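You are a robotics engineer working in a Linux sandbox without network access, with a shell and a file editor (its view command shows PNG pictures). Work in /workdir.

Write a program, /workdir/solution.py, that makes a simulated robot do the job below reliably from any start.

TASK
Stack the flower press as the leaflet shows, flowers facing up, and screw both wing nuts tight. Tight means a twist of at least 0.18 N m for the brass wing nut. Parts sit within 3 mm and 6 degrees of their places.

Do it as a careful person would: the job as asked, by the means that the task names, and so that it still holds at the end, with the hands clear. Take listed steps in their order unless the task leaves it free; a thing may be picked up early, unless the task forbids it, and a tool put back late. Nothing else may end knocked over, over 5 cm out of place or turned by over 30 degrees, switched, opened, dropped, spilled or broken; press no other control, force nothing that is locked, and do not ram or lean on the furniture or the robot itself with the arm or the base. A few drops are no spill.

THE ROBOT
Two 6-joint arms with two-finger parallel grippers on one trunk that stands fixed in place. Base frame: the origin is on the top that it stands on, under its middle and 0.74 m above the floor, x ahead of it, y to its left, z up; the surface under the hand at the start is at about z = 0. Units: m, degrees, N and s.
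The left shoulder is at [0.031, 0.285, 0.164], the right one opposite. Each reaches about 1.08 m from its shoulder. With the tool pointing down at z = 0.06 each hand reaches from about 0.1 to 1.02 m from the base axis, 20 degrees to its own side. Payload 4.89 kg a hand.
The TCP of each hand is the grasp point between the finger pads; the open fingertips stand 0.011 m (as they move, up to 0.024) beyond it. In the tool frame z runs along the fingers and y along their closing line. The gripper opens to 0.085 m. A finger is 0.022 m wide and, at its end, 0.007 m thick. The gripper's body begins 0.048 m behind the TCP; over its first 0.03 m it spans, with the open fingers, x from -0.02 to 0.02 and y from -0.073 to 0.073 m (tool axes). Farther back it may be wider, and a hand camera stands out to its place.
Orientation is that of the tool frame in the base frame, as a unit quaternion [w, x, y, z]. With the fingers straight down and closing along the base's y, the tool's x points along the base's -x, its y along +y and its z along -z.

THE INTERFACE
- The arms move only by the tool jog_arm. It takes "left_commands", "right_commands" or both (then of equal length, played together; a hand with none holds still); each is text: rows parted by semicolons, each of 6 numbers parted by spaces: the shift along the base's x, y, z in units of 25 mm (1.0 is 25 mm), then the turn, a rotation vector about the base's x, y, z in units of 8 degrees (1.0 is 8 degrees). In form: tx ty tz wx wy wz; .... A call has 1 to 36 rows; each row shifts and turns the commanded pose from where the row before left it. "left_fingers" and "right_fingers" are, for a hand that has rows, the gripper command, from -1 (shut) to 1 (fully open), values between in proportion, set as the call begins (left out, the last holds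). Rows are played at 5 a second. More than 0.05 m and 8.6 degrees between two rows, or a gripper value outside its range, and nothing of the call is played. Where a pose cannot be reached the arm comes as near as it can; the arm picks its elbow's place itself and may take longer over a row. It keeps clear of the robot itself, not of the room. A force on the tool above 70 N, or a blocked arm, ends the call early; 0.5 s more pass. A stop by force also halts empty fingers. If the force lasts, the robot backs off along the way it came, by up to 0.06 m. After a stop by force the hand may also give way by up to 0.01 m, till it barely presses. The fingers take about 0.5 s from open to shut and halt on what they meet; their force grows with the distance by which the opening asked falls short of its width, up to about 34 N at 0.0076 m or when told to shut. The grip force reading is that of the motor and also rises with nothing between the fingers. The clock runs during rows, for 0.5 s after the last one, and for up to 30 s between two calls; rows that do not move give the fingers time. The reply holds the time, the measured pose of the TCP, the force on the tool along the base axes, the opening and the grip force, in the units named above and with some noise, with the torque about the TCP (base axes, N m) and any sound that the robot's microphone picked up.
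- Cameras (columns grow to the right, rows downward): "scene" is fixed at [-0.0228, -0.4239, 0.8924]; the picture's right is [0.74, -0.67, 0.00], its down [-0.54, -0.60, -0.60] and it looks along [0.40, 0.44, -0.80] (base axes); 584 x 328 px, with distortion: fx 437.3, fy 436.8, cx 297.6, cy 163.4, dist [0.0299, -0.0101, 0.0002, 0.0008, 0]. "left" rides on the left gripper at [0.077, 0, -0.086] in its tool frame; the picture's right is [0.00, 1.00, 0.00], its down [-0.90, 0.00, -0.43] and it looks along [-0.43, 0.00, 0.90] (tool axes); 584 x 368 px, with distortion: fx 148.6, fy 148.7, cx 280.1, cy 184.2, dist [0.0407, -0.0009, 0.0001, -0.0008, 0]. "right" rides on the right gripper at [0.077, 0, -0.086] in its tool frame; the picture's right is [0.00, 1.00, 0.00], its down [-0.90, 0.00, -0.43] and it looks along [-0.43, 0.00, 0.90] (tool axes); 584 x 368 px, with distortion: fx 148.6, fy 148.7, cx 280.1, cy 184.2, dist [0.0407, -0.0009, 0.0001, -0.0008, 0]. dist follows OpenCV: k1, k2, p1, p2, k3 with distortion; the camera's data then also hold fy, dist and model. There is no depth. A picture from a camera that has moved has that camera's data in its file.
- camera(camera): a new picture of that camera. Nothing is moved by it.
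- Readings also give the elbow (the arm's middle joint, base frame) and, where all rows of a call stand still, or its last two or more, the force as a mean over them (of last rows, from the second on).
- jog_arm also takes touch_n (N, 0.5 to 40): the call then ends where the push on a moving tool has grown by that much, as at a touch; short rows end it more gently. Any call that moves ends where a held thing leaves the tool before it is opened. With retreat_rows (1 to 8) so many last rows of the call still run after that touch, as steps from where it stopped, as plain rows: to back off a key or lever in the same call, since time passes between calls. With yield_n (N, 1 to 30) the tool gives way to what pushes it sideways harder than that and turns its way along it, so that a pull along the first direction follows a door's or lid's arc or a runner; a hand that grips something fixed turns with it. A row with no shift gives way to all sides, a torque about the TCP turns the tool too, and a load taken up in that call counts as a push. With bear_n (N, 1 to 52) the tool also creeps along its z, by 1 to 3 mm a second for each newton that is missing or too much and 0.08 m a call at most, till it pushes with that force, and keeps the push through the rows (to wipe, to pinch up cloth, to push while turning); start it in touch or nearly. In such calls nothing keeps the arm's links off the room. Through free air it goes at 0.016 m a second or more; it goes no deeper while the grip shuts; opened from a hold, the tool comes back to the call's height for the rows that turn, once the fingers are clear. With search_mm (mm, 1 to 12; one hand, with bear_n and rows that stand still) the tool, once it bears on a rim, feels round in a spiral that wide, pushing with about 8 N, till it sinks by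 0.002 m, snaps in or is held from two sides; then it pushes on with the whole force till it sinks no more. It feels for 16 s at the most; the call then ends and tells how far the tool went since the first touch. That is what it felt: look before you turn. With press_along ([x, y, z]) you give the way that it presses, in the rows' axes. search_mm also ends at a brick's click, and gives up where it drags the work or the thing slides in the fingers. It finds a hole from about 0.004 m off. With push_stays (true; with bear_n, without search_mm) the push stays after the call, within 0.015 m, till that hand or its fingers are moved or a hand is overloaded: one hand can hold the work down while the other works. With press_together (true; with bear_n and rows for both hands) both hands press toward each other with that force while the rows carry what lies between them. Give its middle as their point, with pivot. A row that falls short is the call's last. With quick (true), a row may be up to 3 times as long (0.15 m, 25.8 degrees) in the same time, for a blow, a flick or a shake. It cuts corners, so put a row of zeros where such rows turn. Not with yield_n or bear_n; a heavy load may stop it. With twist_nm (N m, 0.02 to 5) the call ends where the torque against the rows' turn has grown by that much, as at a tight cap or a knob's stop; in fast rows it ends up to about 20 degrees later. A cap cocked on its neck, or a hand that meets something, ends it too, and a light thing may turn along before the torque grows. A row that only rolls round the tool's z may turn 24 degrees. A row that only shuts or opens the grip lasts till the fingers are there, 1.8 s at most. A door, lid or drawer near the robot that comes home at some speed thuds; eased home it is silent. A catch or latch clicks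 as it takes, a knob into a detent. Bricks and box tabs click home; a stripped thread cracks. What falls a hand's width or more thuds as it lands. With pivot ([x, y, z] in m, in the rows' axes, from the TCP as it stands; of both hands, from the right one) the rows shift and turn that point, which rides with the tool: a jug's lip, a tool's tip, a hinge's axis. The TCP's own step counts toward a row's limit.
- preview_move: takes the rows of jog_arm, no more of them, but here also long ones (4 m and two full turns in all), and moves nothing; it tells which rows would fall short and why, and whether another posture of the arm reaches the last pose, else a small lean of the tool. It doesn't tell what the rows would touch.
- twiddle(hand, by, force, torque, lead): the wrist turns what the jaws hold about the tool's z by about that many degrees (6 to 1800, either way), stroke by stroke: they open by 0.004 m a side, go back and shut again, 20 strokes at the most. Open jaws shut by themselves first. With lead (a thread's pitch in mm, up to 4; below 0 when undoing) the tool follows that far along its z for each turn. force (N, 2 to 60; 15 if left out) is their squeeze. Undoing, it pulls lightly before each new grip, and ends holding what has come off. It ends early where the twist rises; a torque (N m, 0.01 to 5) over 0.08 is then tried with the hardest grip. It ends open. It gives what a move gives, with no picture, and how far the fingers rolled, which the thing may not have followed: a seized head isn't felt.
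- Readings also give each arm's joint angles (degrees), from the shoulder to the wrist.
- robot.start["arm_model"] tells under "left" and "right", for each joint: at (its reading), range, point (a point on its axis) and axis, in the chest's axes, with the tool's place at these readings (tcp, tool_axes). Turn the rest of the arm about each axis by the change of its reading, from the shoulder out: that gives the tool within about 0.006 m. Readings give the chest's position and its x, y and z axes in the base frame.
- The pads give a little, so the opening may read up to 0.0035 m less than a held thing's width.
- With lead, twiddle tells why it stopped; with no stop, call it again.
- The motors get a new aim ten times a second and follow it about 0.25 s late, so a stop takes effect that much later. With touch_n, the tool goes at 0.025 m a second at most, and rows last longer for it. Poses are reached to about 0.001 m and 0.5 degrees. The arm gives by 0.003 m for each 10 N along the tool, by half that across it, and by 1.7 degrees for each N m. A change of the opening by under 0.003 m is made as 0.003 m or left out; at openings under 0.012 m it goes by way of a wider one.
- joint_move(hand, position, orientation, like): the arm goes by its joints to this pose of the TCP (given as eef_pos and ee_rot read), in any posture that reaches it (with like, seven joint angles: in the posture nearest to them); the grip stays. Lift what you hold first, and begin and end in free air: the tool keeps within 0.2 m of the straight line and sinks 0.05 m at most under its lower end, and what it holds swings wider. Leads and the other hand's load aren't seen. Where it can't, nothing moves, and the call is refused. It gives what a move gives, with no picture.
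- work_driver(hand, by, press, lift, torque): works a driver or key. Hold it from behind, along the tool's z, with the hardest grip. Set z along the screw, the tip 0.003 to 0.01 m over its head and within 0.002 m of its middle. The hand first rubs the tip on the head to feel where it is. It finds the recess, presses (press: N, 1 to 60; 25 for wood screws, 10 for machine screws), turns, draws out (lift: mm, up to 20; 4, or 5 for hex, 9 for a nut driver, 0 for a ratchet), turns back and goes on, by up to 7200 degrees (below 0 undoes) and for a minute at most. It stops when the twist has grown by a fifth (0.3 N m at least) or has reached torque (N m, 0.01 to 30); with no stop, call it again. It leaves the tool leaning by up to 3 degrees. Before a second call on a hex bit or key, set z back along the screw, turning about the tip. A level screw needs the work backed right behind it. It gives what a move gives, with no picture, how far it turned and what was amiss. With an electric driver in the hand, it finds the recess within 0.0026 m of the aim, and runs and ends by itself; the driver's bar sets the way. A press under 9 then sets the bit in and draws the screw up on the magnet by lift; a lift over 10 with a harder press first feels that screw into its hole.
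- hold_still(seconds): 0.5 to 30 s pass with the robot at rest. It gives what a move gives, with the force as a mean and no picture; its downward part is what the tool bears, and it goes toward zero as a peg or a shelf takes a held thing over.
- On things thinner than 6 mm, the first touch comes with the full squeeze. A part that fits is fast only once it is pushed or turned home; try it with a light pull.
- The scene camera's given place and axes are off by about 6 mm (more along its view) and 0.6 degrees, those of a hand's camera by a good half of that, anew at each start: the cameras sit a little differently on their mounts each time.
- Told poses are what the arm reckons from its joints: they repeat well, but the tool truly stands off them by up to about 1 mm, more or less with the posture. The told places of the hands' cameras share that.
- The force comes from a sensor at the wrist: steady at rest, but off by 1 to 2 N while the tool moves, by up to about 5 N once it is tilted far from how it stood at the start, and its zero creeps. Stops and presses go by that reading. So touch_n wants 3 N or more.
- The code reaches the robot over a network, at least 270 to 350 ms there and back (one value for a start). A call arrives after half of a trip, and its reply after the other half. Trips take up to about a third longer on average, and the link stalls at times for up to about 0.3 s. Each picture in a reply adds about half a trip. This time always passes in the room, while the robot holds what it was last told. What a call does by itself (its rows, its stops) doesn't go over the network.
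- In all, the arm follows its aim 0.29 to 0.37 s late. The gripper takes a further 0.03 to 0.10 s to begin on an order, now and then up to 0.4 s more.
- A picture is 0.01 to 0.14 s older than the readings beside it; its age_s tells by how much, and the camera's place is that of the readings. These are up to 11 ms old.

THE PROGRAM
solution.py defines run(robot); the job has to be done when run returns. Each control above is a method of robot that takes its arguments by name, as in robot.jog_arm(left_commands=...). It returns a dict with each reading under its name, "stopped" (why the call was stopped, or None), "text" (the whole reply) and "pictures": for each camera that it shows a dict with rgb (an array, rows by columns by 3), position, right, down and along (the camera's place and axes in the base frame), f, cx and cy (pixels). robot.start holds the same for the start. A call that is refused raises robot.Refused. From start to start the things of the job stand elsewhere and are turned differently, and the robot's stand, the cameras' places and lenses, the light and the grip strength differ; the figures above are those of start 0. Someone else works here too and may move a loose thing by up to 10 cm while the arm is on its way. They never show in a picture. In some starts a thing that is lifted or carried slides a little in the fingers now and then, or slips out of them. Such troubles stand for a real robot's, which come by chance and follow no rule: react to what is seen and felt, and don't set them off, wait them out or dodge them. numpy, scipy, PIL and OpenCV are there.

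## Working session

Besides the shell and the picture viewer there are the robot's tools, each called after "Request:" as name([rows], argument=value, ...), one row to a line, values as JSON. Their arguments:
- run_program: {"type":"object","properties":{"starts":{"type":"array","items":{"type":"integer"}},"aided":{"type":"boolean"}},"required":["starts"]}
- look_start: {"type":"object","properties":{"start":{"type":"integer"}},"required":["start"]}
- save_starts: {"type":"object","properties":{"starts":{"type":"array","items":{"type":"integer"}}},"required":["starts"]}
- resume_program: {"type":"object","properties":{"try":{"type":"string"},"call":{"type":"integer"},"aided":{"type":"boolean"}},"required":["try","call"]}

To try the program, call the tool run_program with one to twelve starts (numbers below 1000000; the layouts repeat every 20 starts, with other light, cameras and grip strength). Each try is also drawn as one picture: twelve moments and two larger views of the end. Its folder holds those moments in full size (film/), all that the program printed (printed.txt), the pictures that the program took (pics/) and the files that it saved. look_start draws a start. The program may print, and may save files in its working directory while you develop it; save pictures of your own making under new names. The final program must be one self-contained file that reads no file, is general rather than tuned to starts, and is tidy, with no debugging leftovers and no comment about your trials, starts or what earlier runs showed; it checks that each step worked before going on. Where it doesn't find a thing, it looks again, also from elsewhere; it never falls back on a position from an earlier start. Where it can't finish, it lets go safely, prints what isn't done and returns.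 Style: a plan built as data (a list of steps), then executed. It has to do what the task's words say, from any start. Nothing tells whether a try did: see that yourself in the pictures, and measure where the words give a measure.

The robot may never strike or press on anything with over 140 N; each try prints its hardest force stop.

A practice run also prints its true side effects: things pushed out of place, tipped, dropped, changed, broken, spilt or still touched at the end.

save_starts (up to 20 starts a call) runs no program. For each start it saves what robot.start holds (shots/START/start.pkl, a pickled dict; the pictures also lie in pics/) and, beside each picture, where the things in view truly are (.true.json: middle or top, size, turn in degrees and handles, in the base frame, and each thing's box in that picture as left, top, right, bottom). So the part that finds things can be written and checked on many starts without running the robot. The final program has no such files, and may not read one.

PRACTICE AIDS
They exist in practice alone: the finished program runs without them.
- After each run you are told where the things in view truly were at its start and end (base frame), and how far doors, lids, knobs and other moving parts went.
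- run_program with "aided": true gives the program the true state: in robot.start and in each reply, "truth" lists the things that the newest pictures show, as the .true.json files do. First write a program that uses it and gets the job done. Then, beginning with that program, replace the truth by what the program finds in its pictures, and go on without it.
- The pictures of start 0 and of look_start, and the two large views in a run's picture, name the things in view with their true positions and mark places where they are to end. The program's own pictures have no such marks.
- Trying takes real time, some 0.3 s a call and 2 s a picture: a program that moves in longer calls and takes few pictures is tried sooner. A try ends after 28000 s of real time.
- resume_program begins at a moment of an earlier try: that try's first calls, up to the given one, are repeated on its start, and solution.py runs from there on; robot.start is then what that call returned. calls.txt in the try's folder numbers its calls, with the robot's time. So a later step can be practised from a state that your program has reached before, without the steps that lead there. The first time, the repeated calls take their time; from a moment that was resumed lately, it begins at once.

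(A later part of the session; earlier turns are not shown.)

```bash
cd /workdir; cat dev/p3b_bench.py; cat dev/p2b_nut.py; cat dev/off.py; cat dev/debug.py; cat dev/full.py; cat dev/build.sh dev/resume.sh dev/sub.py
```

```text
@functools.lru_cache(maxsize=None)
def hand_points(opening):
    """Points on the outside of the hand, in its tool frame."""
    tip, inner = tip_reach(opening) / MM, opening / 2 / MM
    slices = [(tip - back, (-half, half), (inner, inner + thick), spacing)
              for back, half, thick, spacing in ((0, 11, 7, 6), (18, 11, 9, 12), (30, 14, 18, 15),
                                                 (45, 20, 28, 15))]
    slices += [(-48, (-20, 20), (0, 64 + inner / 4.7), 15), (-55, (-50, -28), (0, 25), 25),
               (-72, (60, 98), (0, 22), 20), (-150, (-45, 45), (0, 45), 45),
               (-242, (-60, 60), (0, 60), 60)]

    def spread(low, high, spacing):
        return np.linspace(low, high, 1 + math.ceil((high - low) / spacing))

    return MM * np.array([[x, side * y, z] for z, xs, ys, spacing in slices for side in (-1, 1)
                          for x in spread(*xs, spacing) for y in spread(*ys, spacing)])


class Bench:
    """What stands on the table, as level blocks and the leaning leaflet behind them."""

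    def __init__(self, base):
        ahead = wrap(base.yaw - 90, 180)
        self.board = flat_pose(*base.p[:2], BOARD_TOP, ahead) @ Pose(BASE_SETBACK * X)
        self.edge = self.board.at_height(0) @ Pose(BOARD_SIZE[0] / 2 * X)
        self.leaflet = self.edge
        self.blocks = {"board": (self.board, BOARD_SIZE)}

    def mark_nuts(self, spots):
        """Replaces the blocks that stand for loose nuts."""
        for k in range(4):
            self.blocks.pop(("nut", k), None)
        for k, spot in enumerate(spots[:4]):
            self.blocks["nut", k] = Pose(spot + 8 * MM * Z), (30 * MM, 30 * MM)

    def height(self, points, margin=0.0):
        """The height of what lies under the points, with every block grown by the margin."""
        top = np.maximum(self.leaflet.to_local(points)[..., 0] + margin, 0) / LEAFLET_SLOPE
        for pose, size in self.blocks.values():
            local = np.abs(pose.to_local(points))
            inside = (local[..., 0] < size[0] / 2 + margin) & (local[..., 1] < size[1] / 2 + margin)
            top = np.maximum(top, inside * pose.p[2])
        return top

    def clearance(self, points, margin=0.0):
        return points[..., 2] - self.height(points, margin)

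    def fitted(self, grasp):
        """A grasp, held back so far that the fingertips are clear. None if that is more than it
        can spare, or if the rest of the hand has no room."""
        points = np.vstack([hand_points(grasp.opening), hand_points(grasp.width)])
        is_tip = points[:, 2] > 10 * MM

        def clear(part, backs):
            trials = grasp.pose.to_world(part - np.reshape(backs, (-1, 1, 1)) * Z)
            return self.clearance(trials, 1.2 * MM).min(axis=1) > 0

        if not clear(points, grasp.spare):
            return None
        backs = np.linspace(0, grasp.spare, 20)
        back = backs[np.argmax(clear(points[is_tip], backs))]
        if not clear(points[~is_tip], (back - MM, back + 15 * MM)).all():
            return None
        return replace(grasp, pose=grasp.pose.advanced(-back), grounded=back > 0,
                       cost=grasp.cost + 4 * max(1.1 - (grasp.spare - back) / MM, 0))

    def off_leaflet(self, pose):
        """The nearest pose at which the hand may turn freely."""
        beyond = self.leaflet.to_local(pose.p)[0] + 40 * MM
        return pose.shifted(-max(beyond, 0) * self.leaflet.R[:, 0])

    def settled(self, nut):
        """A measured nut's pose, corrected for the way it has to rest on what is under it."""
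        for rest, near in ((0, 10), (90, 14), (120, 8)):
            if abs(nut.tilt - rest) < near:
                middle = Pose(nut.to_world(NUT_MIDDLE),
                              turn(np.cross(Z, nut.R[:, 2]), rest - nut.tilt) @ nut.R)
                nut = middle @ Pose(-NUT_MIDDLE)
        gap = self.clearance(nut.to_world(NUT_POINTS), -1.5 * MM).min()
        return nut.shifted(-gap * Z) if abs(gap) < 3.5 * MM else nut


@dataclass
class Grasp:
    """A pose at which to shut the jaws from an opening on a thing of some width."""
    pose: Pose
    width: float
    opening: float
    spare: float  # how far the hand may stay behind the pose
    cost: float
    grounded: bool = False  # the fingertips reach down to what the thing lies on

    def resembles(self, other):
        apart = self.pose.inverse() @ other.pose
        return np.linalg.norm(apart.p[:2]) < 2 * MM and np.linalg.norm(to_rotvec(apart.R)) < 6


@dataclass
class NutGrip:
    """A way to hold the nut, in millimetres in its frame. The pads have to reach past each
    contact by the least cover, and if they can by the full one. They may stand beside the
    centre by the leeway."""
    axis: np.ndarray
    width: float
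    centre: tuple
    contacts: list
    least: float
    full: float
    leeway: float
    cost: float


BY_BOSS = NutGrip(Y, 15.0, (0, 0, 7.5), [(0, 7.5)], 3, 5, leeway=6, cost=0)
BY_WING_TIPS = NutGrip(X, 34.6, (0, 0, 13.5), [(-17.3, 16.45), (17.3, 16.45)], 1.2, 6, leeway=6, cost=2)
BY_ENDS = NutGrip(Z, 18.6, (0, 0, 9.3), [(-11, 18.5), (11, 18.5)], 1.2, 5, leeway=7, cost=1)
BY_ONE_WING = [NutGrip(Y, 3.5, (side * 12, 0, 14), [(side * 12, 15)], 1, 4, leeway=5, cost=3)
               for side in (-1, 1)]
BY_CORNERS = [NutGrip(unit([side, 0, 1]), 18.6, (0, 0, 10), [(-side * 14.85, 5), (side * 15.55, 18.6)],
                      1.2, 5, leeway=4, cost=6) for side in (-1, 1)]
NUT_GRIPS = BY_BOSS, BY_WING_TIPS, BY_ENDS, *BY_ONE_WING, *BY_CORNERS
PITCHES = -24, -16, -8, -4, 0, 4, 8, 16, 24
MOST_LEAN = 72.0  # of the tool, when it sets a nut down
MOST_TOTTER = 27.0  # from this tilt a nut still falls onto its seat


def can_stand_up(axis):
    """Whether a nut with this axis in the tool frame can be set down on its seat."""
    lean = angle_between(axis, -Z)
    return lean < 35 or (lean < MOST_LEAN + MOST_TOTTER and abs(heading(axis)) < 25)


def squared_up(held, opening):
    """A nut's pose in the tool frame, once the jaws have centred it and turned it square."""
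    line = held.R @ (X if opening > 32.5 * MM else Z if opening > 17 * MM else Y)
    line = line * np.sign(line[1])
    middle = held.to_world(9.3 * MM * Z) * [1, 0, 1]
    return Pose(middle, turn(np.cross(line, Y), angle_between(line, Y)) @ held.R) @ Pose(-9.3 * MM * Z)


def nut_grasps(nut):
    """Grasps on a nut from above, best first."""
    options = []
    for grip, side, swivel, pitch, bank in itertools.product(
            NUT_GRIPS, (-1, 1), range(-16, 17, 8), PITCHES, range(-20, 21, 4)):
        line = side * nut.R @ grip.axis
        askew = abs(math.degrees(math.asin(np.clip(line[2], -1, 1))) - bank)
        if askew <= 20:
            axes = turn(Z, heading(line) - 90 + swivel) @ turn(X, bank) @ turn(Y, pitch) @ DOWN
            cost = grip.cost + 0.1 * abs(pitch) + 0.3 * max(abs(bank) - 4, 0) + 0.2 * abs(swivel)
            cost += 0.05 * askew + 0.2 * max(askew - 15, 0) + 5 * (not can_stand_up(nut.R[:, 2] @ axes))
            options += [(cost + share ** 2, grip, axes, share) for share in (0, -0.7, 0.7, -1, 1)]
    for cost, grip, axes, share in sorted(options, key=lambda option: option[0]):
        pose = Pose(nut.to_world(np.array(grip.centre) * MM), axes) @ Pose(share * grip.leeway * MM * X)
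        faces = [[[x, y * WING_THICKNESS / 2 / MM, z] for y in (-1, 1)] for x, z in grip.contacts]
        depth = pose.to_local(nut.to_world(np.array(faces) * MM))[..., 2].min(axis=1).max()
        depth += grip.full * MM
        points = pose.to_local(nut.to_world(NUT_POINTS))
        span = points[points[:, 2] < depth + MM, 1]
        place = np.array([0, (span.max() + span.min()) / 2, depth - tip_reach(grip.width * MM)])
        yield Grasp(pose @ Pose(place), grip.width * MM, round(np.ptp(span) + 10 * MM, 3),
                    (grip.full - grip.least) * MM, cost)


def plate_grasps(pose, thickness):
    """Grasps across a plate, best first."""
    depth = thickness - 1.5 * MM
    along = turn(Z, 0 if abs(wrap(pose.yaw - 60)) < 90 else 180)
    for offset, flip in itertools.product((0, 20, -20, 40, -40, 60, -60), (0, 180)):
        place = np.array([offset * MM, 0, tip_reach(PLATE_WIDTH) - depth])
        yield Grasp(pose @ Pose(place, along @ turn(Z, flip) @ DOWN), PLATE_WIDTH,
                    PLATE_WIDTH + 10 * MM, depth - 4 * MM, 0.2 * abs(offset) + bool(flip))


def nut_bodies():
    """The wing nut as three convex bodies: x runs along its wings, z up from its seat."""
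    boss = [[*(BOSS_RADIUS * turn(Z, angle)[:2, 0]), z]
            for angle in range(0, 360, 20) for z in (0, BOSS_HEIGHT)]
    wings = [[[side * x, y * WING_THICKNESS / 2, z] for x, z in WING_OUTLINE for y in (-1, 1)]
             for side in (-1, 1)]
    return [np.array(body) for body in (boss, *wings)]


NUT_BODIES = nut_bodies()
NUT_POINTS = np.vstack(NUT_BODIES)
NUT_MIDDLE = 8.5 * MM * Z


def brassiness(rgb):
    """About 0.2 on brass and 0 on wood and on anything grey."""
    red, green, blue = np.moveaxis(rgb, -1, 0)
    return (2 * green - red - blue) / (rgb.mean(axis=-1) + 15)


class Patch:
    """What a view shows of the surroundings of a point, in cells of a millimetre."""

    HALF = 32

    def __init__(self, view, centre):
        self.eye = view.camera().p
        self.depth = np.linalg.norm(centre - self.eye)
        along = unit(centre - self.eye)
        right = unit(np.cross(view.camera().R[:, 1], along))
        self.axes = np.column_stack([right, np.cross(along, right), along])
        steps = np.arange(-self.HALF, self.HALF + 1.0)
        self.cells = np.stack(np.meshgrid(steps, steps), -1)
        self.points = centre + MM * self.cells @ self.axes[:, :2].T
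        self.seen = view.sees(self.points)
        brass = brassiness(view.sample(view.project(self.points), view.balanced())) * self.seen
        full = max(np.sort(brass, axis=None)[-150], 0.12)
        self.brass = np.clip((brass / full - 0.25) / 0.6, 0, 1)

    def project(self, points):
        local = (points - self.eye) @ self.axes
        return local[..., :2] / local[..., 2:] * self.depth / MM

    def blob_ray(self):
        """The direction to the middle of the nearest sizeable brass blob, or None."""
        mask = cv2.morphologyEx(np.uint8(self.brass > 0.5), cv2.MORPH_CLOSE, np.ones((3, 3)))
        _, _, stats, middles = cv2.connectedComponentsWithStats(mask)
        blobs = [middle - self.HALF for middle, area in zip(middles[1:], stats[1:, 4]) if area > 90]
        if not blobs:
            return None
        nearest = min(blobs, key=np.linalg.norm)
        return unit(self.axes @ [*(nearest * MM), self.depth])

    def hulls(self, pose):
        return [cv2.convexHull(np.float32(self.project(pose.to_world(body))))[:, 0]
                for body in NUT_BODIES]

    def overlap(self, pose):
        """How much the nut's silhouette and the brass near it have in common, from 0 to 1."""
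        drawn = np.zeros(self.brass.shape, np.uint8)
        for hull in self.hulls(pose):
            cv2.fillConvexPoly(drawn, np.int32(np.round(hull + self.HALF)), 1)
        drawn *= self.seen
        near = cv2.dilate(drawn, np.ones((11, 11)))
        common = np.sum(drawn * self.brass)
        return common / max(drawn.sum() + np.sum(near * self.brass) - common, 100)

    def misfit(self, pose, swell, blur):
        """The blurred silhouette, swollen by so many cells, less the brass that is seen."""
        distance = np.full(self.brass.shape, np.inf)
        for hull in self.hulls(pose):
            hull = hull.astype(float)
            sides = unit(np.roll(hull, -1, axis=0) - hull)
            normals = np.column_stack([sides[:, 1], -sides[:, 0]])
            outside = self.cells @ normals.T - np.sum(normals * hull, axis=1)
            distance = np.minimum(distance, outside.max(axis=-1))
        return (0.5 - 0.5 * np.tanh((distance - swell) / blur) - self.brass)[self.seen]


def fit_nut(patches, pose, slack):
    """Fits the nut's silhouette to the patches. Slack is the expected error of each of the
    pose's six numbers. Returns the pose and its mean overlap with the brass that is seen."""
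    slack = np.array([*slack, 0.3])
    middle = Pose(pose.to_world(NUT_MIDDLE), pose.R)

    def moved(state):
        return middle.nudged((state * slack)[:6]) @ Pose(-NUT_MIDDLE)

    def misfit(state, blur):
        parts = [patch.misfit(moved(state - 1), (state[6] - 1) * slack[6], blur) for patch in patches]
        return np.concatenate(parts + [0.5 * (state - 1)])

    state = np.ones(7)
    for blur in (2.5, 1.2):
        state = least_squares(misfit, state, args=(blur,), loss="soft_l1", f_scale=0.4,
                              diff_step=0.01, max_nfev=8).x
    pose = moved(state - 1)
    return pose, np.mean([patch.overlap(pose) for patch in patches])


def nut_orientations():
    """Orientations that cover every way a wing nut can lie, about 20 degrees apart."""
    for tilt in np.linspace(0, 180, 9):
        count = max(1, round(18 * math.sin(math.radians(tilt))))
        for yaw in np.arange(count) * 360 / count:
            for spin in range(0, 180, 18):
                yield turn(Z, yaw) @ turn(X, tilt) @ turn(Z, spin)


NUT_ORIENTATIONS = list(nut_orientations())


def find_nut(views, guess):
    """The pose and the overlap of a nut near a point, from views in different directions."""
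    for _ in range(2):
        patches = [Patch(view, guess) for view in views]
        rays = [(patch.eye, patch.blob_ray()) for patch in patches]
        rays = [(eye, np.eye(3) - np.outer(ray, ray)) for eye, ray in rays if ray is not None]
        if len(rays) < 2:
            return None, 0.0
        guess = np.linalg.solve(sum(across for _, across in rays) + 0.001 * np.eye(3),
                                sum(across @ eye for eye, across in rays) + 0.001 * guess)
    patches = [Patch(view, guess) for view in views]
    trials = [Pose(guess, orientation) @ Pose(-NUT_MIDDLE) for orientation in NUT_ORIENTATIONS]
    trials.sort(key=lambda pose: -sum(patch.overlap(pose) for patch in patches))
    starts = []
    for pose in trials[:40]:
        if len(starts) < 3 and all(nut_angle(pose, other) > 40 for other in starts):
            starts.append(pose)
    slack = (4 * MM, 4 * MM, 4 * MM, 0.3, 0.3, 0.3)
    return max((fit_nut(patches, pose, slack) for pose in starts), key=lambda fit: fit[1])


def nut_angle(one, other):
    """The angle between two orientations of the nut, whose wings are alike."""
    return min(np.linalg.norm(to_rotvec(one.R.T @ other.R @ turn(Z, spin))) for spin in (0, 180))
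import pickle, glob, time, sys
for _f in sorted(glob.glob('/workdir/dev/p[0-9]*.py')): exec(compile(open(_f).read(), _f, 'exec'))
np.set_printoptions(precision=2, suppress=True, linewidth=200)
def log(*a): print(*a)
def load_views(run):
    f = open(glob.glob(f'/workdir/runs/{run}*/views.pkl')[0], 'rb'); out = []
    while True:
        try: d = pickle.load(f)
        except EOFError: return out
        v = View.__new__(View); v.__dict__.update(d); v.rgb = d['rgb'].astype(np.float32); v.tool = Pose(*d['tool']); out.append(v)
def sheet(ims, cols, name='v/a.png'):
    ims = [np.clip(i, 0, 255).astype(np.uint8) for i in ims]
    while len(ims) % cols: ims.append(np.zeros_like(ims[0]))
    cv2.imwrite('/workdir/' + name, np.vstack([np.hstack(ims[i:i + cols]) for i in range(0, len(ims), cols)])[:, :, ::-1])
def crop(v, point, h=40, k=4, polys=(), text=''):
    c = v.project(np.array(point)).round().astype(int); c = np.clip(c, 0, v.size - 1)
    im = cv2.copyMakeBorder(v.rgb, h, h, h, h, 0)[c[1]:c[1] + 2 * h, c[0]:c[0] + 2 * h]
    im = np.clip(cv2.resize(im, None, fx=k, fy=k, interpolation=cv2.INTER_CUBIC), 0, 255).astype(np.uint8)
    for p in polys: cv2.polylines(im, [cv2.convexHull((((v.project(p) - c + h) + .5) * k - .5).astype(np.float32)).round().astype(np.int32)], True, (0, 255, 255), 1)
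    cv2.putText(im, text or str(getattr(v, 'call', '')), (3, 14), 0, 0.5, (255, 0, 0), 1)
    return im
def views004(s, side, tag):
    M = pickle.load(open('/workdir/dev/mounts.pkl', 'rb')); out = []
    for d in pickle.load(open(f'/workdir/runs/004_start{s}/log.pkl', 'rb')):
        if d['side'] == side and d['tag'] == tag:
            v = View(d['pic'], d['p'], d['w'], M[s, side]); v.truth = d['truth']; out.append(v)
    return out
def nutcrop(v, pose, h=40, k=3, text=''):
    return crop(v, pose.to_world(NUT_MIDDLE), h, k, [pose.to_world(b) for b in NUT_BODIES], text)
def nutinfo(p):
    return 'c %s axis head %.0f tilt %.1f roll %.1f spanhead %.0f low %.1f' % (p.to_world(9.4*MM*Z)*1000, heading(p.R[:,2]), p.tilt, math.degrees(math.asin(p.R[2,0])), p.yaw, p.to_world(NUT_POINTS)[:,2].min()*1000)
def load_job(run, step, nth=0):
    class R0: start=pickle.load(open('/workdir/shots/0/start.pkl','rb'))
    def _bench(d):
        b = Bench.__new__(Bench); b.__dict__.update(d); return b
    r=[l.rstrip('\n').split('\t') for l in open(glob.glob(f'/workdir/runs/{run}*/states.txt')[0]) if step in l.split('\t')[1]][nth]
    j=Job(R0); j.hand.mount[:]=eval(r[2]); j.__dict__.update(eval(r[3],globals(),{'_bench':_bench}))
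    if 'stack_top' in j.__dict__ and j.__dict__['stack_top']>0.07: j.stacked=[BASE,*LAYERS]
    return j
import pickle as _pickle, sys as _sys
_LOG = open('dev_log.txt', 'w'); _VIEWS = open('views.pkl', 'wb'); _N = [0, 0]
def _fmt(a):
    if isinstance(a, np.ndarray): return '[' + ' '.join('%.4f' % v if abs(v) < 1 else '%.2f' % v for v in a.ravel()) + ']'
    if isinstance(a, (float, np.floating)): return '%.4g' % a
    if isinstance(a, Pose): return 'P(%s yaw %.1f tilt %.1f)' % (_fmt(a.p), a.yaw, a.tilt)
    if isinstance(a, (list, tuple)): return '(' + ' '.join(_fmt(v) for v in a) + ')'
    return str(a)
def log(*a):
    _LOG.write('#%d ' % _N[0] + ' '.join(_fmt(v) for v in a) + '\n'); _LOG.flush()
class _Spy:
    def __init__(s, r): s._r = r; s.clock = 0; s.start = r.start; s.truth = r.start.get('truth')
    def __getattr__(s, n):
        f = getattr(s._r, n)
        if not callable(f) or isinstance(f, type): return f
        def g(**k):
            _N[0] += 1
            r = f(**k)
            if 'truth' in r: s.truth = r['truth']
            if r.get('stopped') and 'as much as was asked' not in r['stopped']: log('  STOP', n, r['stopped'][:250])
            extra = [l for l in r['text'].split('\n') if not l.startswith(('left', 'right', 'chest', 'clock', 'taken', 'stopped', 'truth', 'every row', 'stops so far', 'head pan'))]
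            if extra and n != 'preview_move': log('  TEXT', n, ' | '.join(extra)[:400])
            s.clock = r.get('clock', getattr(s, 'clock', 0))
            return r
        return g
_look = Hand.look
def _look2(self):
    v = _look(self)
    d = dict(v.__dict__); d['rgb'] = v.rgb.astype(np.uint8); d['tool'] = (v.tool.p, v.tool.R); d['mount'] = v.mount.copy()
    d['call'] = _N[0]; d['by'] = _sys._getframe(1).f_code.co_name + '<' + _sys._getframe(2).f_code.co_name; d['truth'] = getattr(self.robot, 'truth', None)
    _pickle.dump(d, _VIEWS); _VIEWS.flush()
    return v
Hand.look = _look2
def nut_truth(robot): return [(t['centre'], t['yaw'], t['tilt']) for t in (robot.truth or []) if 'nut' in t['name']]
def resumed(robot, mount, bolts, top):
    robot = _Spy(robot)
    if 'arm_model' not in robot.start:
        robot.start = dict(robot.start, arm_model={'left': {'point': [[0.06, 0.42, 0]]}, 'right': {'point': [[0.06, -0.42, 0]]}})
    j = Job(robot); j.hand.mount[:] = np.array(mount) / 1000
    j.bolts = [np.array([*b, BOLT_TOP]) for b in bolts]; j.stack_top = top
    j.places[BASE] = flat_pose(*np.mean(j.bolts, axis=0)[:2], 0.027, heading(j.bolts[1] - j.bolts[0]))
    return robot, j
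def nutinfo(p):
    return 'c %s axis head %.0f tilt %.1f roll %.1f span %.0f low %.1f' % (np.round(p.to_world(9.4*MM*Z)*1000, 1), heading(p.R[:,2]), p.tilt, math.degrees(math.asin(p.R[2,0])), p.yaw, p.to_world(NUT_POINTS)[:,2].min()*1000)

def _save_state(job, name):
    d = {k: v for k, v in job.__dict__.items() if k not in ('hand', 'idle', 'overview', 'failed')}
    def enc(o):
        if isinstance(o, Pose): return 'Pose(np.array(%r), np.array(%r))' % (o.p.round(6).tolist(), o.R.round(8).tolist())
        if isinstance(o, np.ndarray): return 'np.array(%r)' % o.round(7).tolist()
        if isinstance(o, Plate): return {BASE: 'BASE', YELLOW: 'YELLOW', PINK: 'PINK', BLUE: 'BLUE', WHITE: 'WHITE', TOP: 'TOP'}[o]
        if isinstance(o, Bench): return '_bench(%s)' % enc(o.__dict__)
        if isinstance(o, dict): return '{' + ','.join(enc(k) + ':' + enc(v) for k, v in o.items()) + '}'
        if isinstance(o, tuple): return '(' + ''.join(enc(v) + ',' for v in o) + ')'
        if isinstance(o, list): return '[' + ','.join(enc(v) for v in o) + ']'
        if isinstance(o, np.floating): return repr(float(o))
        return repr(o)
    with open('states.txt', 'a') as f: f.write('%d\t%s\t%s\t%s\n' % (_N[0], name, enc(job.hand.mount), enc(d)))
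def _bench(d):
    b = Bench.__new__(Bench); b.__dict__.update(d); return b
_succeeds = succeeds
def succeeds(robot, name, action, *a):
    if a and isinstance(a[0], Job):
        a[0].hand.rest(); _save_state(a[0], name)
    return _succeeds(robot, name, action, *a)
_run = run
def run(robot): _run(_Spy(robot))
def _resume(robot, call, name, mount, d):
    robot = _Spy(robot); _N[0] = call
    j = Job(robot); j.hand.mount[:] = mount; j.__dict__.update(d)
    k = [s.name for s in PLAN].index(name)
    print([s.name for s in execute(robot, j, PLAN[k:])])

#!/bin/bash
# build.sh X : dev build with debug + dev/X.py as the run()
cd /workdir; cat dev/p[0-9]*.py dev/debug.py dev/$1.py > solution.py; python3 -m py_compile solution.py
#!/bin/bash
# resume.sh RUN 'step name substring' [nth] : builds a solution that resumes at that step's start; prints the call number
cd /workdir; python3 - "$@" <<'P'
import sys,glob
rows=[l.rstrip('\n').split('\t') for l in open(glob.glob('runs/%s*/states.txt'%sys.argv[1])[0])]
r=[x for x in rows if sys.argv[2] in x[1]][int(sys.argv[3]) if len(sys.argv)>3 else 0]
open('dev/res.py','w').write('def run(robot): _resume(robot, %s, %r, %s, %s)\n'%tuple(r)); print('call',r[0],r[1])
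P
dev/build.sh res
def sub(f, pairs):
    f='/workdir/dev/'+f
    s=open(f).read()
    for a,b in pairs:
        if isinstance(a,tuple):
            assert s.count(a[0])==1,(f,a,s.count(a[0]))
            i=s.index(a[0]); k=s.index(a[1],i) if a[1] else len(s); s=s[:i]+b+s[k:]
        else:
            assert s.count(a)==1,(f,a,s.count(a)); s=s.replace(a,b)
    open(f,'w').write(s)
```

```bash
cd /workdir; ls runs | tr '\n' ' '; echo; for r in runs/014_* runs/016_*; do echo "== $r"; grep -h -E "TROUBLE|left the tool" $r/dev_log.txt | cut -c1-170 | head -12; done
```

```text
002_start0 003_start3 004_start1 004_start13 004_start8 005_start4 006_start4 007_start4 008_start4 009_start4 010_start4 011_start4 012_start4 013_start20 013_start25 013_start27 013_start29 013_start32 013_start34 013_start36 013_start39 014_start40 014_start41 014_start42 014_start43 014_start46 014_start48 014_start50 014_start51 014_start53 014_start55 014_start57 014_start58 015_start4 016_start41 016_start42 016_start46 016_start48 016_start50 016_start55 016_start61 016_start62 016_start65 016_start66 016_start68 016_start72 
== runs/014_start40
== runs/014_start41
#460 TROUBLE screw the second wing nut tight there is no room for the fingers
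#479 TROUBLE screw the second wing nut tight there is no room for the fingers
#498 TROUBLE screw the second wing nut tight there is no room for the fingers
#517 TROUBLE screw the second wing nut tight there is no room for the fingers
#536 TROUBLE screw the second wing nut tight there is no room for the fingers
== runs/014_start42
#415 TROUBLE screw the second wing nut tight there is no room for the fingers
#434 TROUBLE screw the second wing nut tight there is no room for the fingers
#453 TROUBLE screw the second wing nut tight there is no room for the fingers
#472 TROUBLE screw the second wing nut tight there is no room for the fingers
#491 TROUBLE screw the second wing nut tight there is no room for the fingers
== runs/014_start43
== runs/014_start46
#412 TROUBLE screw the second wing nut tight there is no room for the fingers
#431 TROUBLE screw the second wing nut tight there is no room for the fingers
#450 TROUBLE screw the second wing nut tight there is no room for the fingers
#469 TROUBLE screw the second wing nut tight there is no room for the fingers
#488 TROUBLE screw the second wing nut tight there is no room for the fingers
== runs/014_start48
#244   STOP jog_arm stopped in row 7 (right hand): the held thing left the tool; the commanded pose is now the measured one
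#244 TROUBLE screw the first wing nut tight the hand was stopped: stopped in row 7 (right hand): the held thing left the tool; the commanded pose is now the measured one
#354   STOP jog_arm stopped in row 7 (right hand): the held thing left the tool; the commanded pose is now the measured one
#354 TROUBLE screw the first wing nut tight the hand was stopped: stopped in row 7 (right hand): the held thing left the tool; the commanded pose is now the measured one
#431   STOP jog_arm stopped in row 6 (right hand): the held thing left the tool; the commanded pose is now the measured one
#431 TROUBLE screw the first wing nut tight the hand was stopped: stopped in row 6 (right hand): the held thing left the tool; the commanded pose is now the measured one
#647 TROUBLE screw the second wing nut tight the nut is not held as it should be
== runs/014_start50
#102   STOP jog_arm stopped in row 6 (right hand): the held thing left the tool; the commanded pose is now the measured one
#102 TROUBLE stack the pink pad the hand was stopped: stopped in row 6 (right hand): the held thing left the tool; the commanded pose is now the measured one
#262   STOP jog_arm stopped in row 12 (right hand): the held thing left the tool; the commanded pose is now the measured one
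#262 TROUBLE screw the first wing nut tight the hand was stopped: stopped in row 12 (right hand): the held thing left the tool; the commanded pose is now the measured one
#311   STOP jog_arm stopped in row 26 (right hand): the held thing left the tool; the commanded pose is now the measured one
#311 TROUBLE screw the first wing nut tight the hand was stopped: stopped in row 26 (right hand): the held thing left the tool; the commanded pose is now the measured one
#480   STOP jog_arm stopped in row 7 (right hand): the held thing left the tool; the commanded pose is now the measured one
#480 TROUBLE screw the first wing nut tight the hand was stopped: stopped in row 7 (right hand): the held thing left the tool; the commanded pose is now the measured one
#654 TROUBLE screw the first wing nut tight the nut does not go onto its bolt
#797   STOP jog_arm stopped in row 6 (right hand): the held thing left the tool; the commanded pose is now the measured one
#797 TROUBLE screw the first wing nut tight the hand was stopped: stopped in row 6 (right hand): the held thing left the tool; the commanded pose is now the measured one
== runs/014_start51
== runs/014_start53
== runs/014_start55
#282 TROUBLE screw the first wing nut tight the hand cannot reach its aim
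#286 TROUBLE let go safely the hand cannot reach its aim
#525 TROUBLE screw the second wing nut tight the hand cannot reach its aim
#529 TROUBLE let go safely the hand cannot reach its aim
== runs/014_start57
== runs/014_start58
#95   STOP jog_arm stopped in row 5 (right hand): the held thing left the tool; the commanded pose is now the measured one
#95 TROUBLE stack the pink pad the hand was stopped: stopped in row 5 (right hand): the held thing left the tool; the commanded pose is now the measured one
== runs/016_start41
#255 TROUBLE screw the first wing nut tight the jaws did not close on the part as expected
#285   STOP jog_arm stopped in row 1 (right hand): the held thing left the tool; the commanded pose is now the measured one
#285 TROUBLE screw the first wing nut tight the part slipped out of the fingers
#312 TROUBLE screw the first wing nut tight the jaws did not close on the part as expected
#660 TROUBLE screw the second wing nut tight the nut does not go onto its bolt
#831 TROUBLE screw the second wing nut tight the nut does not go onto its bolt
#1011 TROUBLE screw the second wing nut tight the nut does not go onto its bolt
#1194 TROUBLE screw the second wing nut tight the nut does not go onto its bolt
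#1370 TROUBLE screw the second wing nut tight the nut does not go onto its bolt
#1541 TROUBLE screw the second wing nut tight the nut does not go onto its bolt
#1656 TROUBLE screw the second wing nut tight the jaws did not close on the part as expected
#1831 TROUBLE screw the second wing nut tight the nut does not go onto its bolt
== runs/016_start42
== runs/016_start46
#400 TROUBLE screw the second wing nut tight the jaws did not close on the part as expected
#426 TROUBLE screw the second wing nut tight the jaws did not close on the part as expected
#459 TROUBLE screw the second wing nut tight the jaws did not close on the part as expected
#486 TROUBLE screw the second wing nut tight the jaws did not close on the part as expected
#505 TROUBLE screw the second wing nut tight there is no room for the fingers
#524 TROUBLE screw the second wing nut tight there is no room for the fingers
#543 TROUBLE screw the second wing nut tight there is no room for the fingers
#562 TROUBLE screw the second wing nut tight there is no room for the fingers
== runs/016_start48
#194   STOP jog_arm stopped in row 7 (right hand): the held thing left the tool; the commanded pose is now the measured one
#194 TROUBLE stack the wooden top the part slipped out of the fingers
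== runs/016_start50
#452   STOP jog_arm stopped in row 14 (right hand): the held thing left the tool; the commanded pose is now the measured one
#452 TROUBLE screw the second wing nut tight the part slipped out of the fingers
== runs/016_start55
== runs/016_start61
#165   STOP jog_arm stopped in row 12 (right hand): the held thing left the tool; the commanded pose is now the measured one
#165 TROUBLE stack the white pad the part slipped out of the fingers
#202 TROUBLE stack the white pad the white pad is not in sight with its face up
#236 TROUBLE stack the white pad there is no room for the fingers
#246 TROUBLE stack the white pad there is no room for the fingers
#256 TROUBLE stack the white pad there is no room for the fingers
#266 TROUBLE stack the white pad there is no room for the fingers
#276 TROUBLE stack the white pad there is no room for the fingers
#286 TROUBLE stack the white pad there is no room for the fingers
== runs/016_start62
#436 TROUBLE screw the second wing nut tight the fingers met something on their way down
== runs/016_start65
== runs/016_start66
#72   STOP jog_arm stopped in row 2 (right hand): the held thing left the tool; the commanded pose is now the measured one
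#72 TROUBLE stack the yellow pad the part slipped out of the fingers
#157 TROUBLE stack the yellow pad the yellow pad is not in sight with its face up
#242 TROUBLE stack the yellow pad the yellow pad is not in sight with its face up
#321 TROUBLE stack the yellow pad the yellow pad is not in sight with its face up
#394 TROUBLE stack the yellow pad the yellow pad is not in sight with its face up
#479 TROUBLE stack the yellow pad the yellow pad is not in sight with its face up
#546 TROUBLE stack the yellow pad the yellow pad is not in sight with its face up
#625 TROUBLE stack the yellow pad the yellow pad is not in sight with its face up
== runs/016_start68
== runs/016_start72
#69   STOP jog_arm stopped in row 8 (right hand): the held thing left the tool; the commanded pose is now the measured one
#69 TROUBLE stack the yellow pad the part slipped out of the fingers
```

```bash
cd /workdir; cat dev/lg.sh; ls runs/016_start61; sed -n 1,60p runs/016_start61/printed.txt | cut -c1-250
```

```text
#!/bin/bash
# lg.sh RUN PATTERN : compact log lines
grep -E "$2" /workdir/runs/$1*/dev_log.txt | sed -E 's/(\.[0-9]{4})[0-9]+/\1/g; s/; the commanded pose is now the measured one//; s/stopped in row/row/; s/ \(right hand\)//' | cut -c1-${3:-200}
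calls.txt
dev_log.txt
film
film.png
pics
printed.txt
solution.py
states.txt
views.pkl
stack the white pad: the part slipped out of the fingers
stack the white pad: the white pad is not in sight with its face up
stack the white pad: there is no room for the fingers
stack the white pad: there is no room for the fingers
stack the white pad: there is no room for the fingers
stack the white pad: there is no room for the fingers
stack the white pad: there is no room for the fingers
stack the white pad: there is no room for the fingers
Not done: stack the white pad; stack the wooden top; screw the first wing nut tight; screw the second wing nut tight; check the second wing nut; check the first wing nut; take the hand away
```

```bash
cd /workdir; pip list 2>/dev/null | head -30; dev/lg.sh 016_start46 "grasp|took|TROUBLE|brass|^#[0-9]+ nut" 230 | sed -n 1,60p
```

```text
#68    took 0.052 0.052 False [0.3152 -0.2485 -0.5785] [-2.20 -1.40 6.70]
#101    took 0.052 0.052 False [-0.5064 0.6626 0.1215] [0.2000 -0.4000 -0.2000]
#127    took 0.052 0.052 False [-0.1566 -0.3242 0.1215] [-1.00 -2.10 3.10]
#160    took 0.052 0.052 False [0.0581 0.3413 0.0215] [-1.00 -2.90 5.00]
#187    took 0.052 0.052 False [-0.2069 0.0637 -0.3785] [0.5000 -0.2000 0.4000]
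#216 brass ([0.4120 -0.0420 0.0180] [0.4780 -0.0940 0.0070] [0.5240 0.0620 0.0485] [0.5240 -0.0840 0.0481]) ([0.4120 -0.0420 0.0180] [0.4780 -0.0940 0.0070])
#225 nut c [410.1 -43.8  18.6] axis head -164 tilt 94.1 roll 21.9 span -76 low 10.1 0.8075 (((0.41 -0.044 0.018) -76 90) ((0.482 -0.094 0.008) 15 85))
#225 grasp 0.0346 ([-0.0672 -0.0190 0.0000] 15.83) [0.4058 -0.0438 0.0359] True
#236    took 0.0346 0.034 True [-0.5549 0.5764 0.4024] [-0.3000 1.90 5.00]
#251 nut c [267.  111.5  82.5] axis head -123 tilt 1.8 roll -1.1 span -174 low 72.8 0.713 (((0.267 0.112 0.08) 5 0) ((0.482 -0.094 0.008) 15 85))
#251 grasp 0.015 ([0.0000 -0.0000 0.0000] 5.729) [0.2670 0.1115 0.0980] False
#261    took 0.015 0.0152 False [-0.5795 0.5024 0.0652] [0.6000 -0.3000 0.5000]
#384 brass ([0.2660 0.0200 0.0970] [0.4780 -0.0940 0.0070] [0.5240 -0.0860 0.0481] [0.5240 0.0620 0.0485] [0.5400 -0.4100 0.0786] [0.5520 -0.3670 0.1023]) ([0.4780 -0.0940 0.0070])
#393 nut c [482.9 -94.3   8.5] axis head -73 tilt 86.9 roll 22.8 span -164 low 0.5 0.7528 (((0.264 0.018 0.08) 173 0) ((0.483 -0.094 0.008) 16 85))
#393 grasp 0.0186 ([0.0000 -0.0000 0.0000] 9.387) [0.4877 -0.0939 0.0250] False
#400    took 0.0186 0.0144 False [-0.5717 0.6404 -1.35] [3.10 2.30 3.00]
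#400 TROUBLE screw the second wing nut tight the jaws did not close on the part as expected
#419 nut c [ 481.1 -100.7    8.6] axis head -56 tilt 98.5 roll 17.7 span -144 low 0.6 0.7694 (((0.264 0.018 0.08) 173 0) ((0.481 -0.101 0.009) 38 102))
#419 grasp 0.0186 ([-0.0698 0.0024 0.0000] -2.009) [0.4842 -0.1017 0.0255] False
#426    took 0.0186 0.0149 False [-2.16 0.5640 -0.5156] [7.40 2.40 0.3000]
#426 TROUBLE screw the second wing nut tight the jaws did not close on the part as expected
#445 nut c [ 478.7 -108.1    9.3] axis head -74 tilt 91.8 roll 25.1 span -163 low 0.1 0.7578 (((0.264 0.018 0.08) 173 0) ((0.479 -0.108 0.009) 17 92))
#445 grasp 0.0186 ([0.0000 -0.0000 0.0000] 8.046) [0.4857 -0.1076 0.0252] False
#459    took 0.0186 0.0144 False [-1.05 -0.6819 -0.7793] [3.20 -0.1000 1.40]
#459 TROUBLE screw the second wing nut tight the jaws did not close on the part as expected
#478 nut c [ 479.8 -115.7    8.9] axis head -62 tilt 96.0 roll 20.8 span -149 low 0.4 0.76 (((0.264 0.018 0.08) 173 0) ((0.48 -0.116 0.009) 31 98))
#478 grasp 0.0186 ([0.0300 -0.1364 0.0000] 12.4) [0.4844 -0.1157 0.0257] True
#486    took 0.0186 0.0144 True [-0.4056 -0.4010 0.2680] [-1.60 -1.30 9.30]
#486 TROUBLE screw the second wing nut tight the jaws did not close on the part as expected
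#505 nut c [ 482.5 -122.6    7.7] axis head -50 tilt 84.6 roll 23.2 span -142 low -0.5 0.7367 (((0.264 0.018 0.08) 173 0) ((0.483 -0.123 0.008) 38 85))
#505 TROUBLE screw the second wing nut tight there is no room for the fingers
#524 nut c [ 482.6 -122.7    8.3] axis head -51 tilt 84.8 roll 23.0 span -143 low 0.1 0.74 (((0.264 0.018 0.08) 173 0) ((0.483 -0.123 0.008) 38 85))
#524 TROUBLE screw the second wing nut tight there is no room for the fingers
#543 nut c [ 482.4 -122.7    8.1] axis head -49 tilt 82.9 roll 22.1 span -141 low -0.4 0.7377 (((0.264 0.018 0.08) 173 0) ((0.483 -0.123 0.008) 38 85))
#543 TROUBLE screw the second wing nut tight there is no room for the fingers
#562 nut c [ 482.5 -122.8    8.2] axis head -50 tilt 85.7 roll 23.7 span -142 low 0.1 0.739 (((0.264 0.018 0.08) 173 0) ((0.483 -0.123 0.008) 38 85))
#562 TROUBLE screw the second wing nut tight there is no room for the fingers
```

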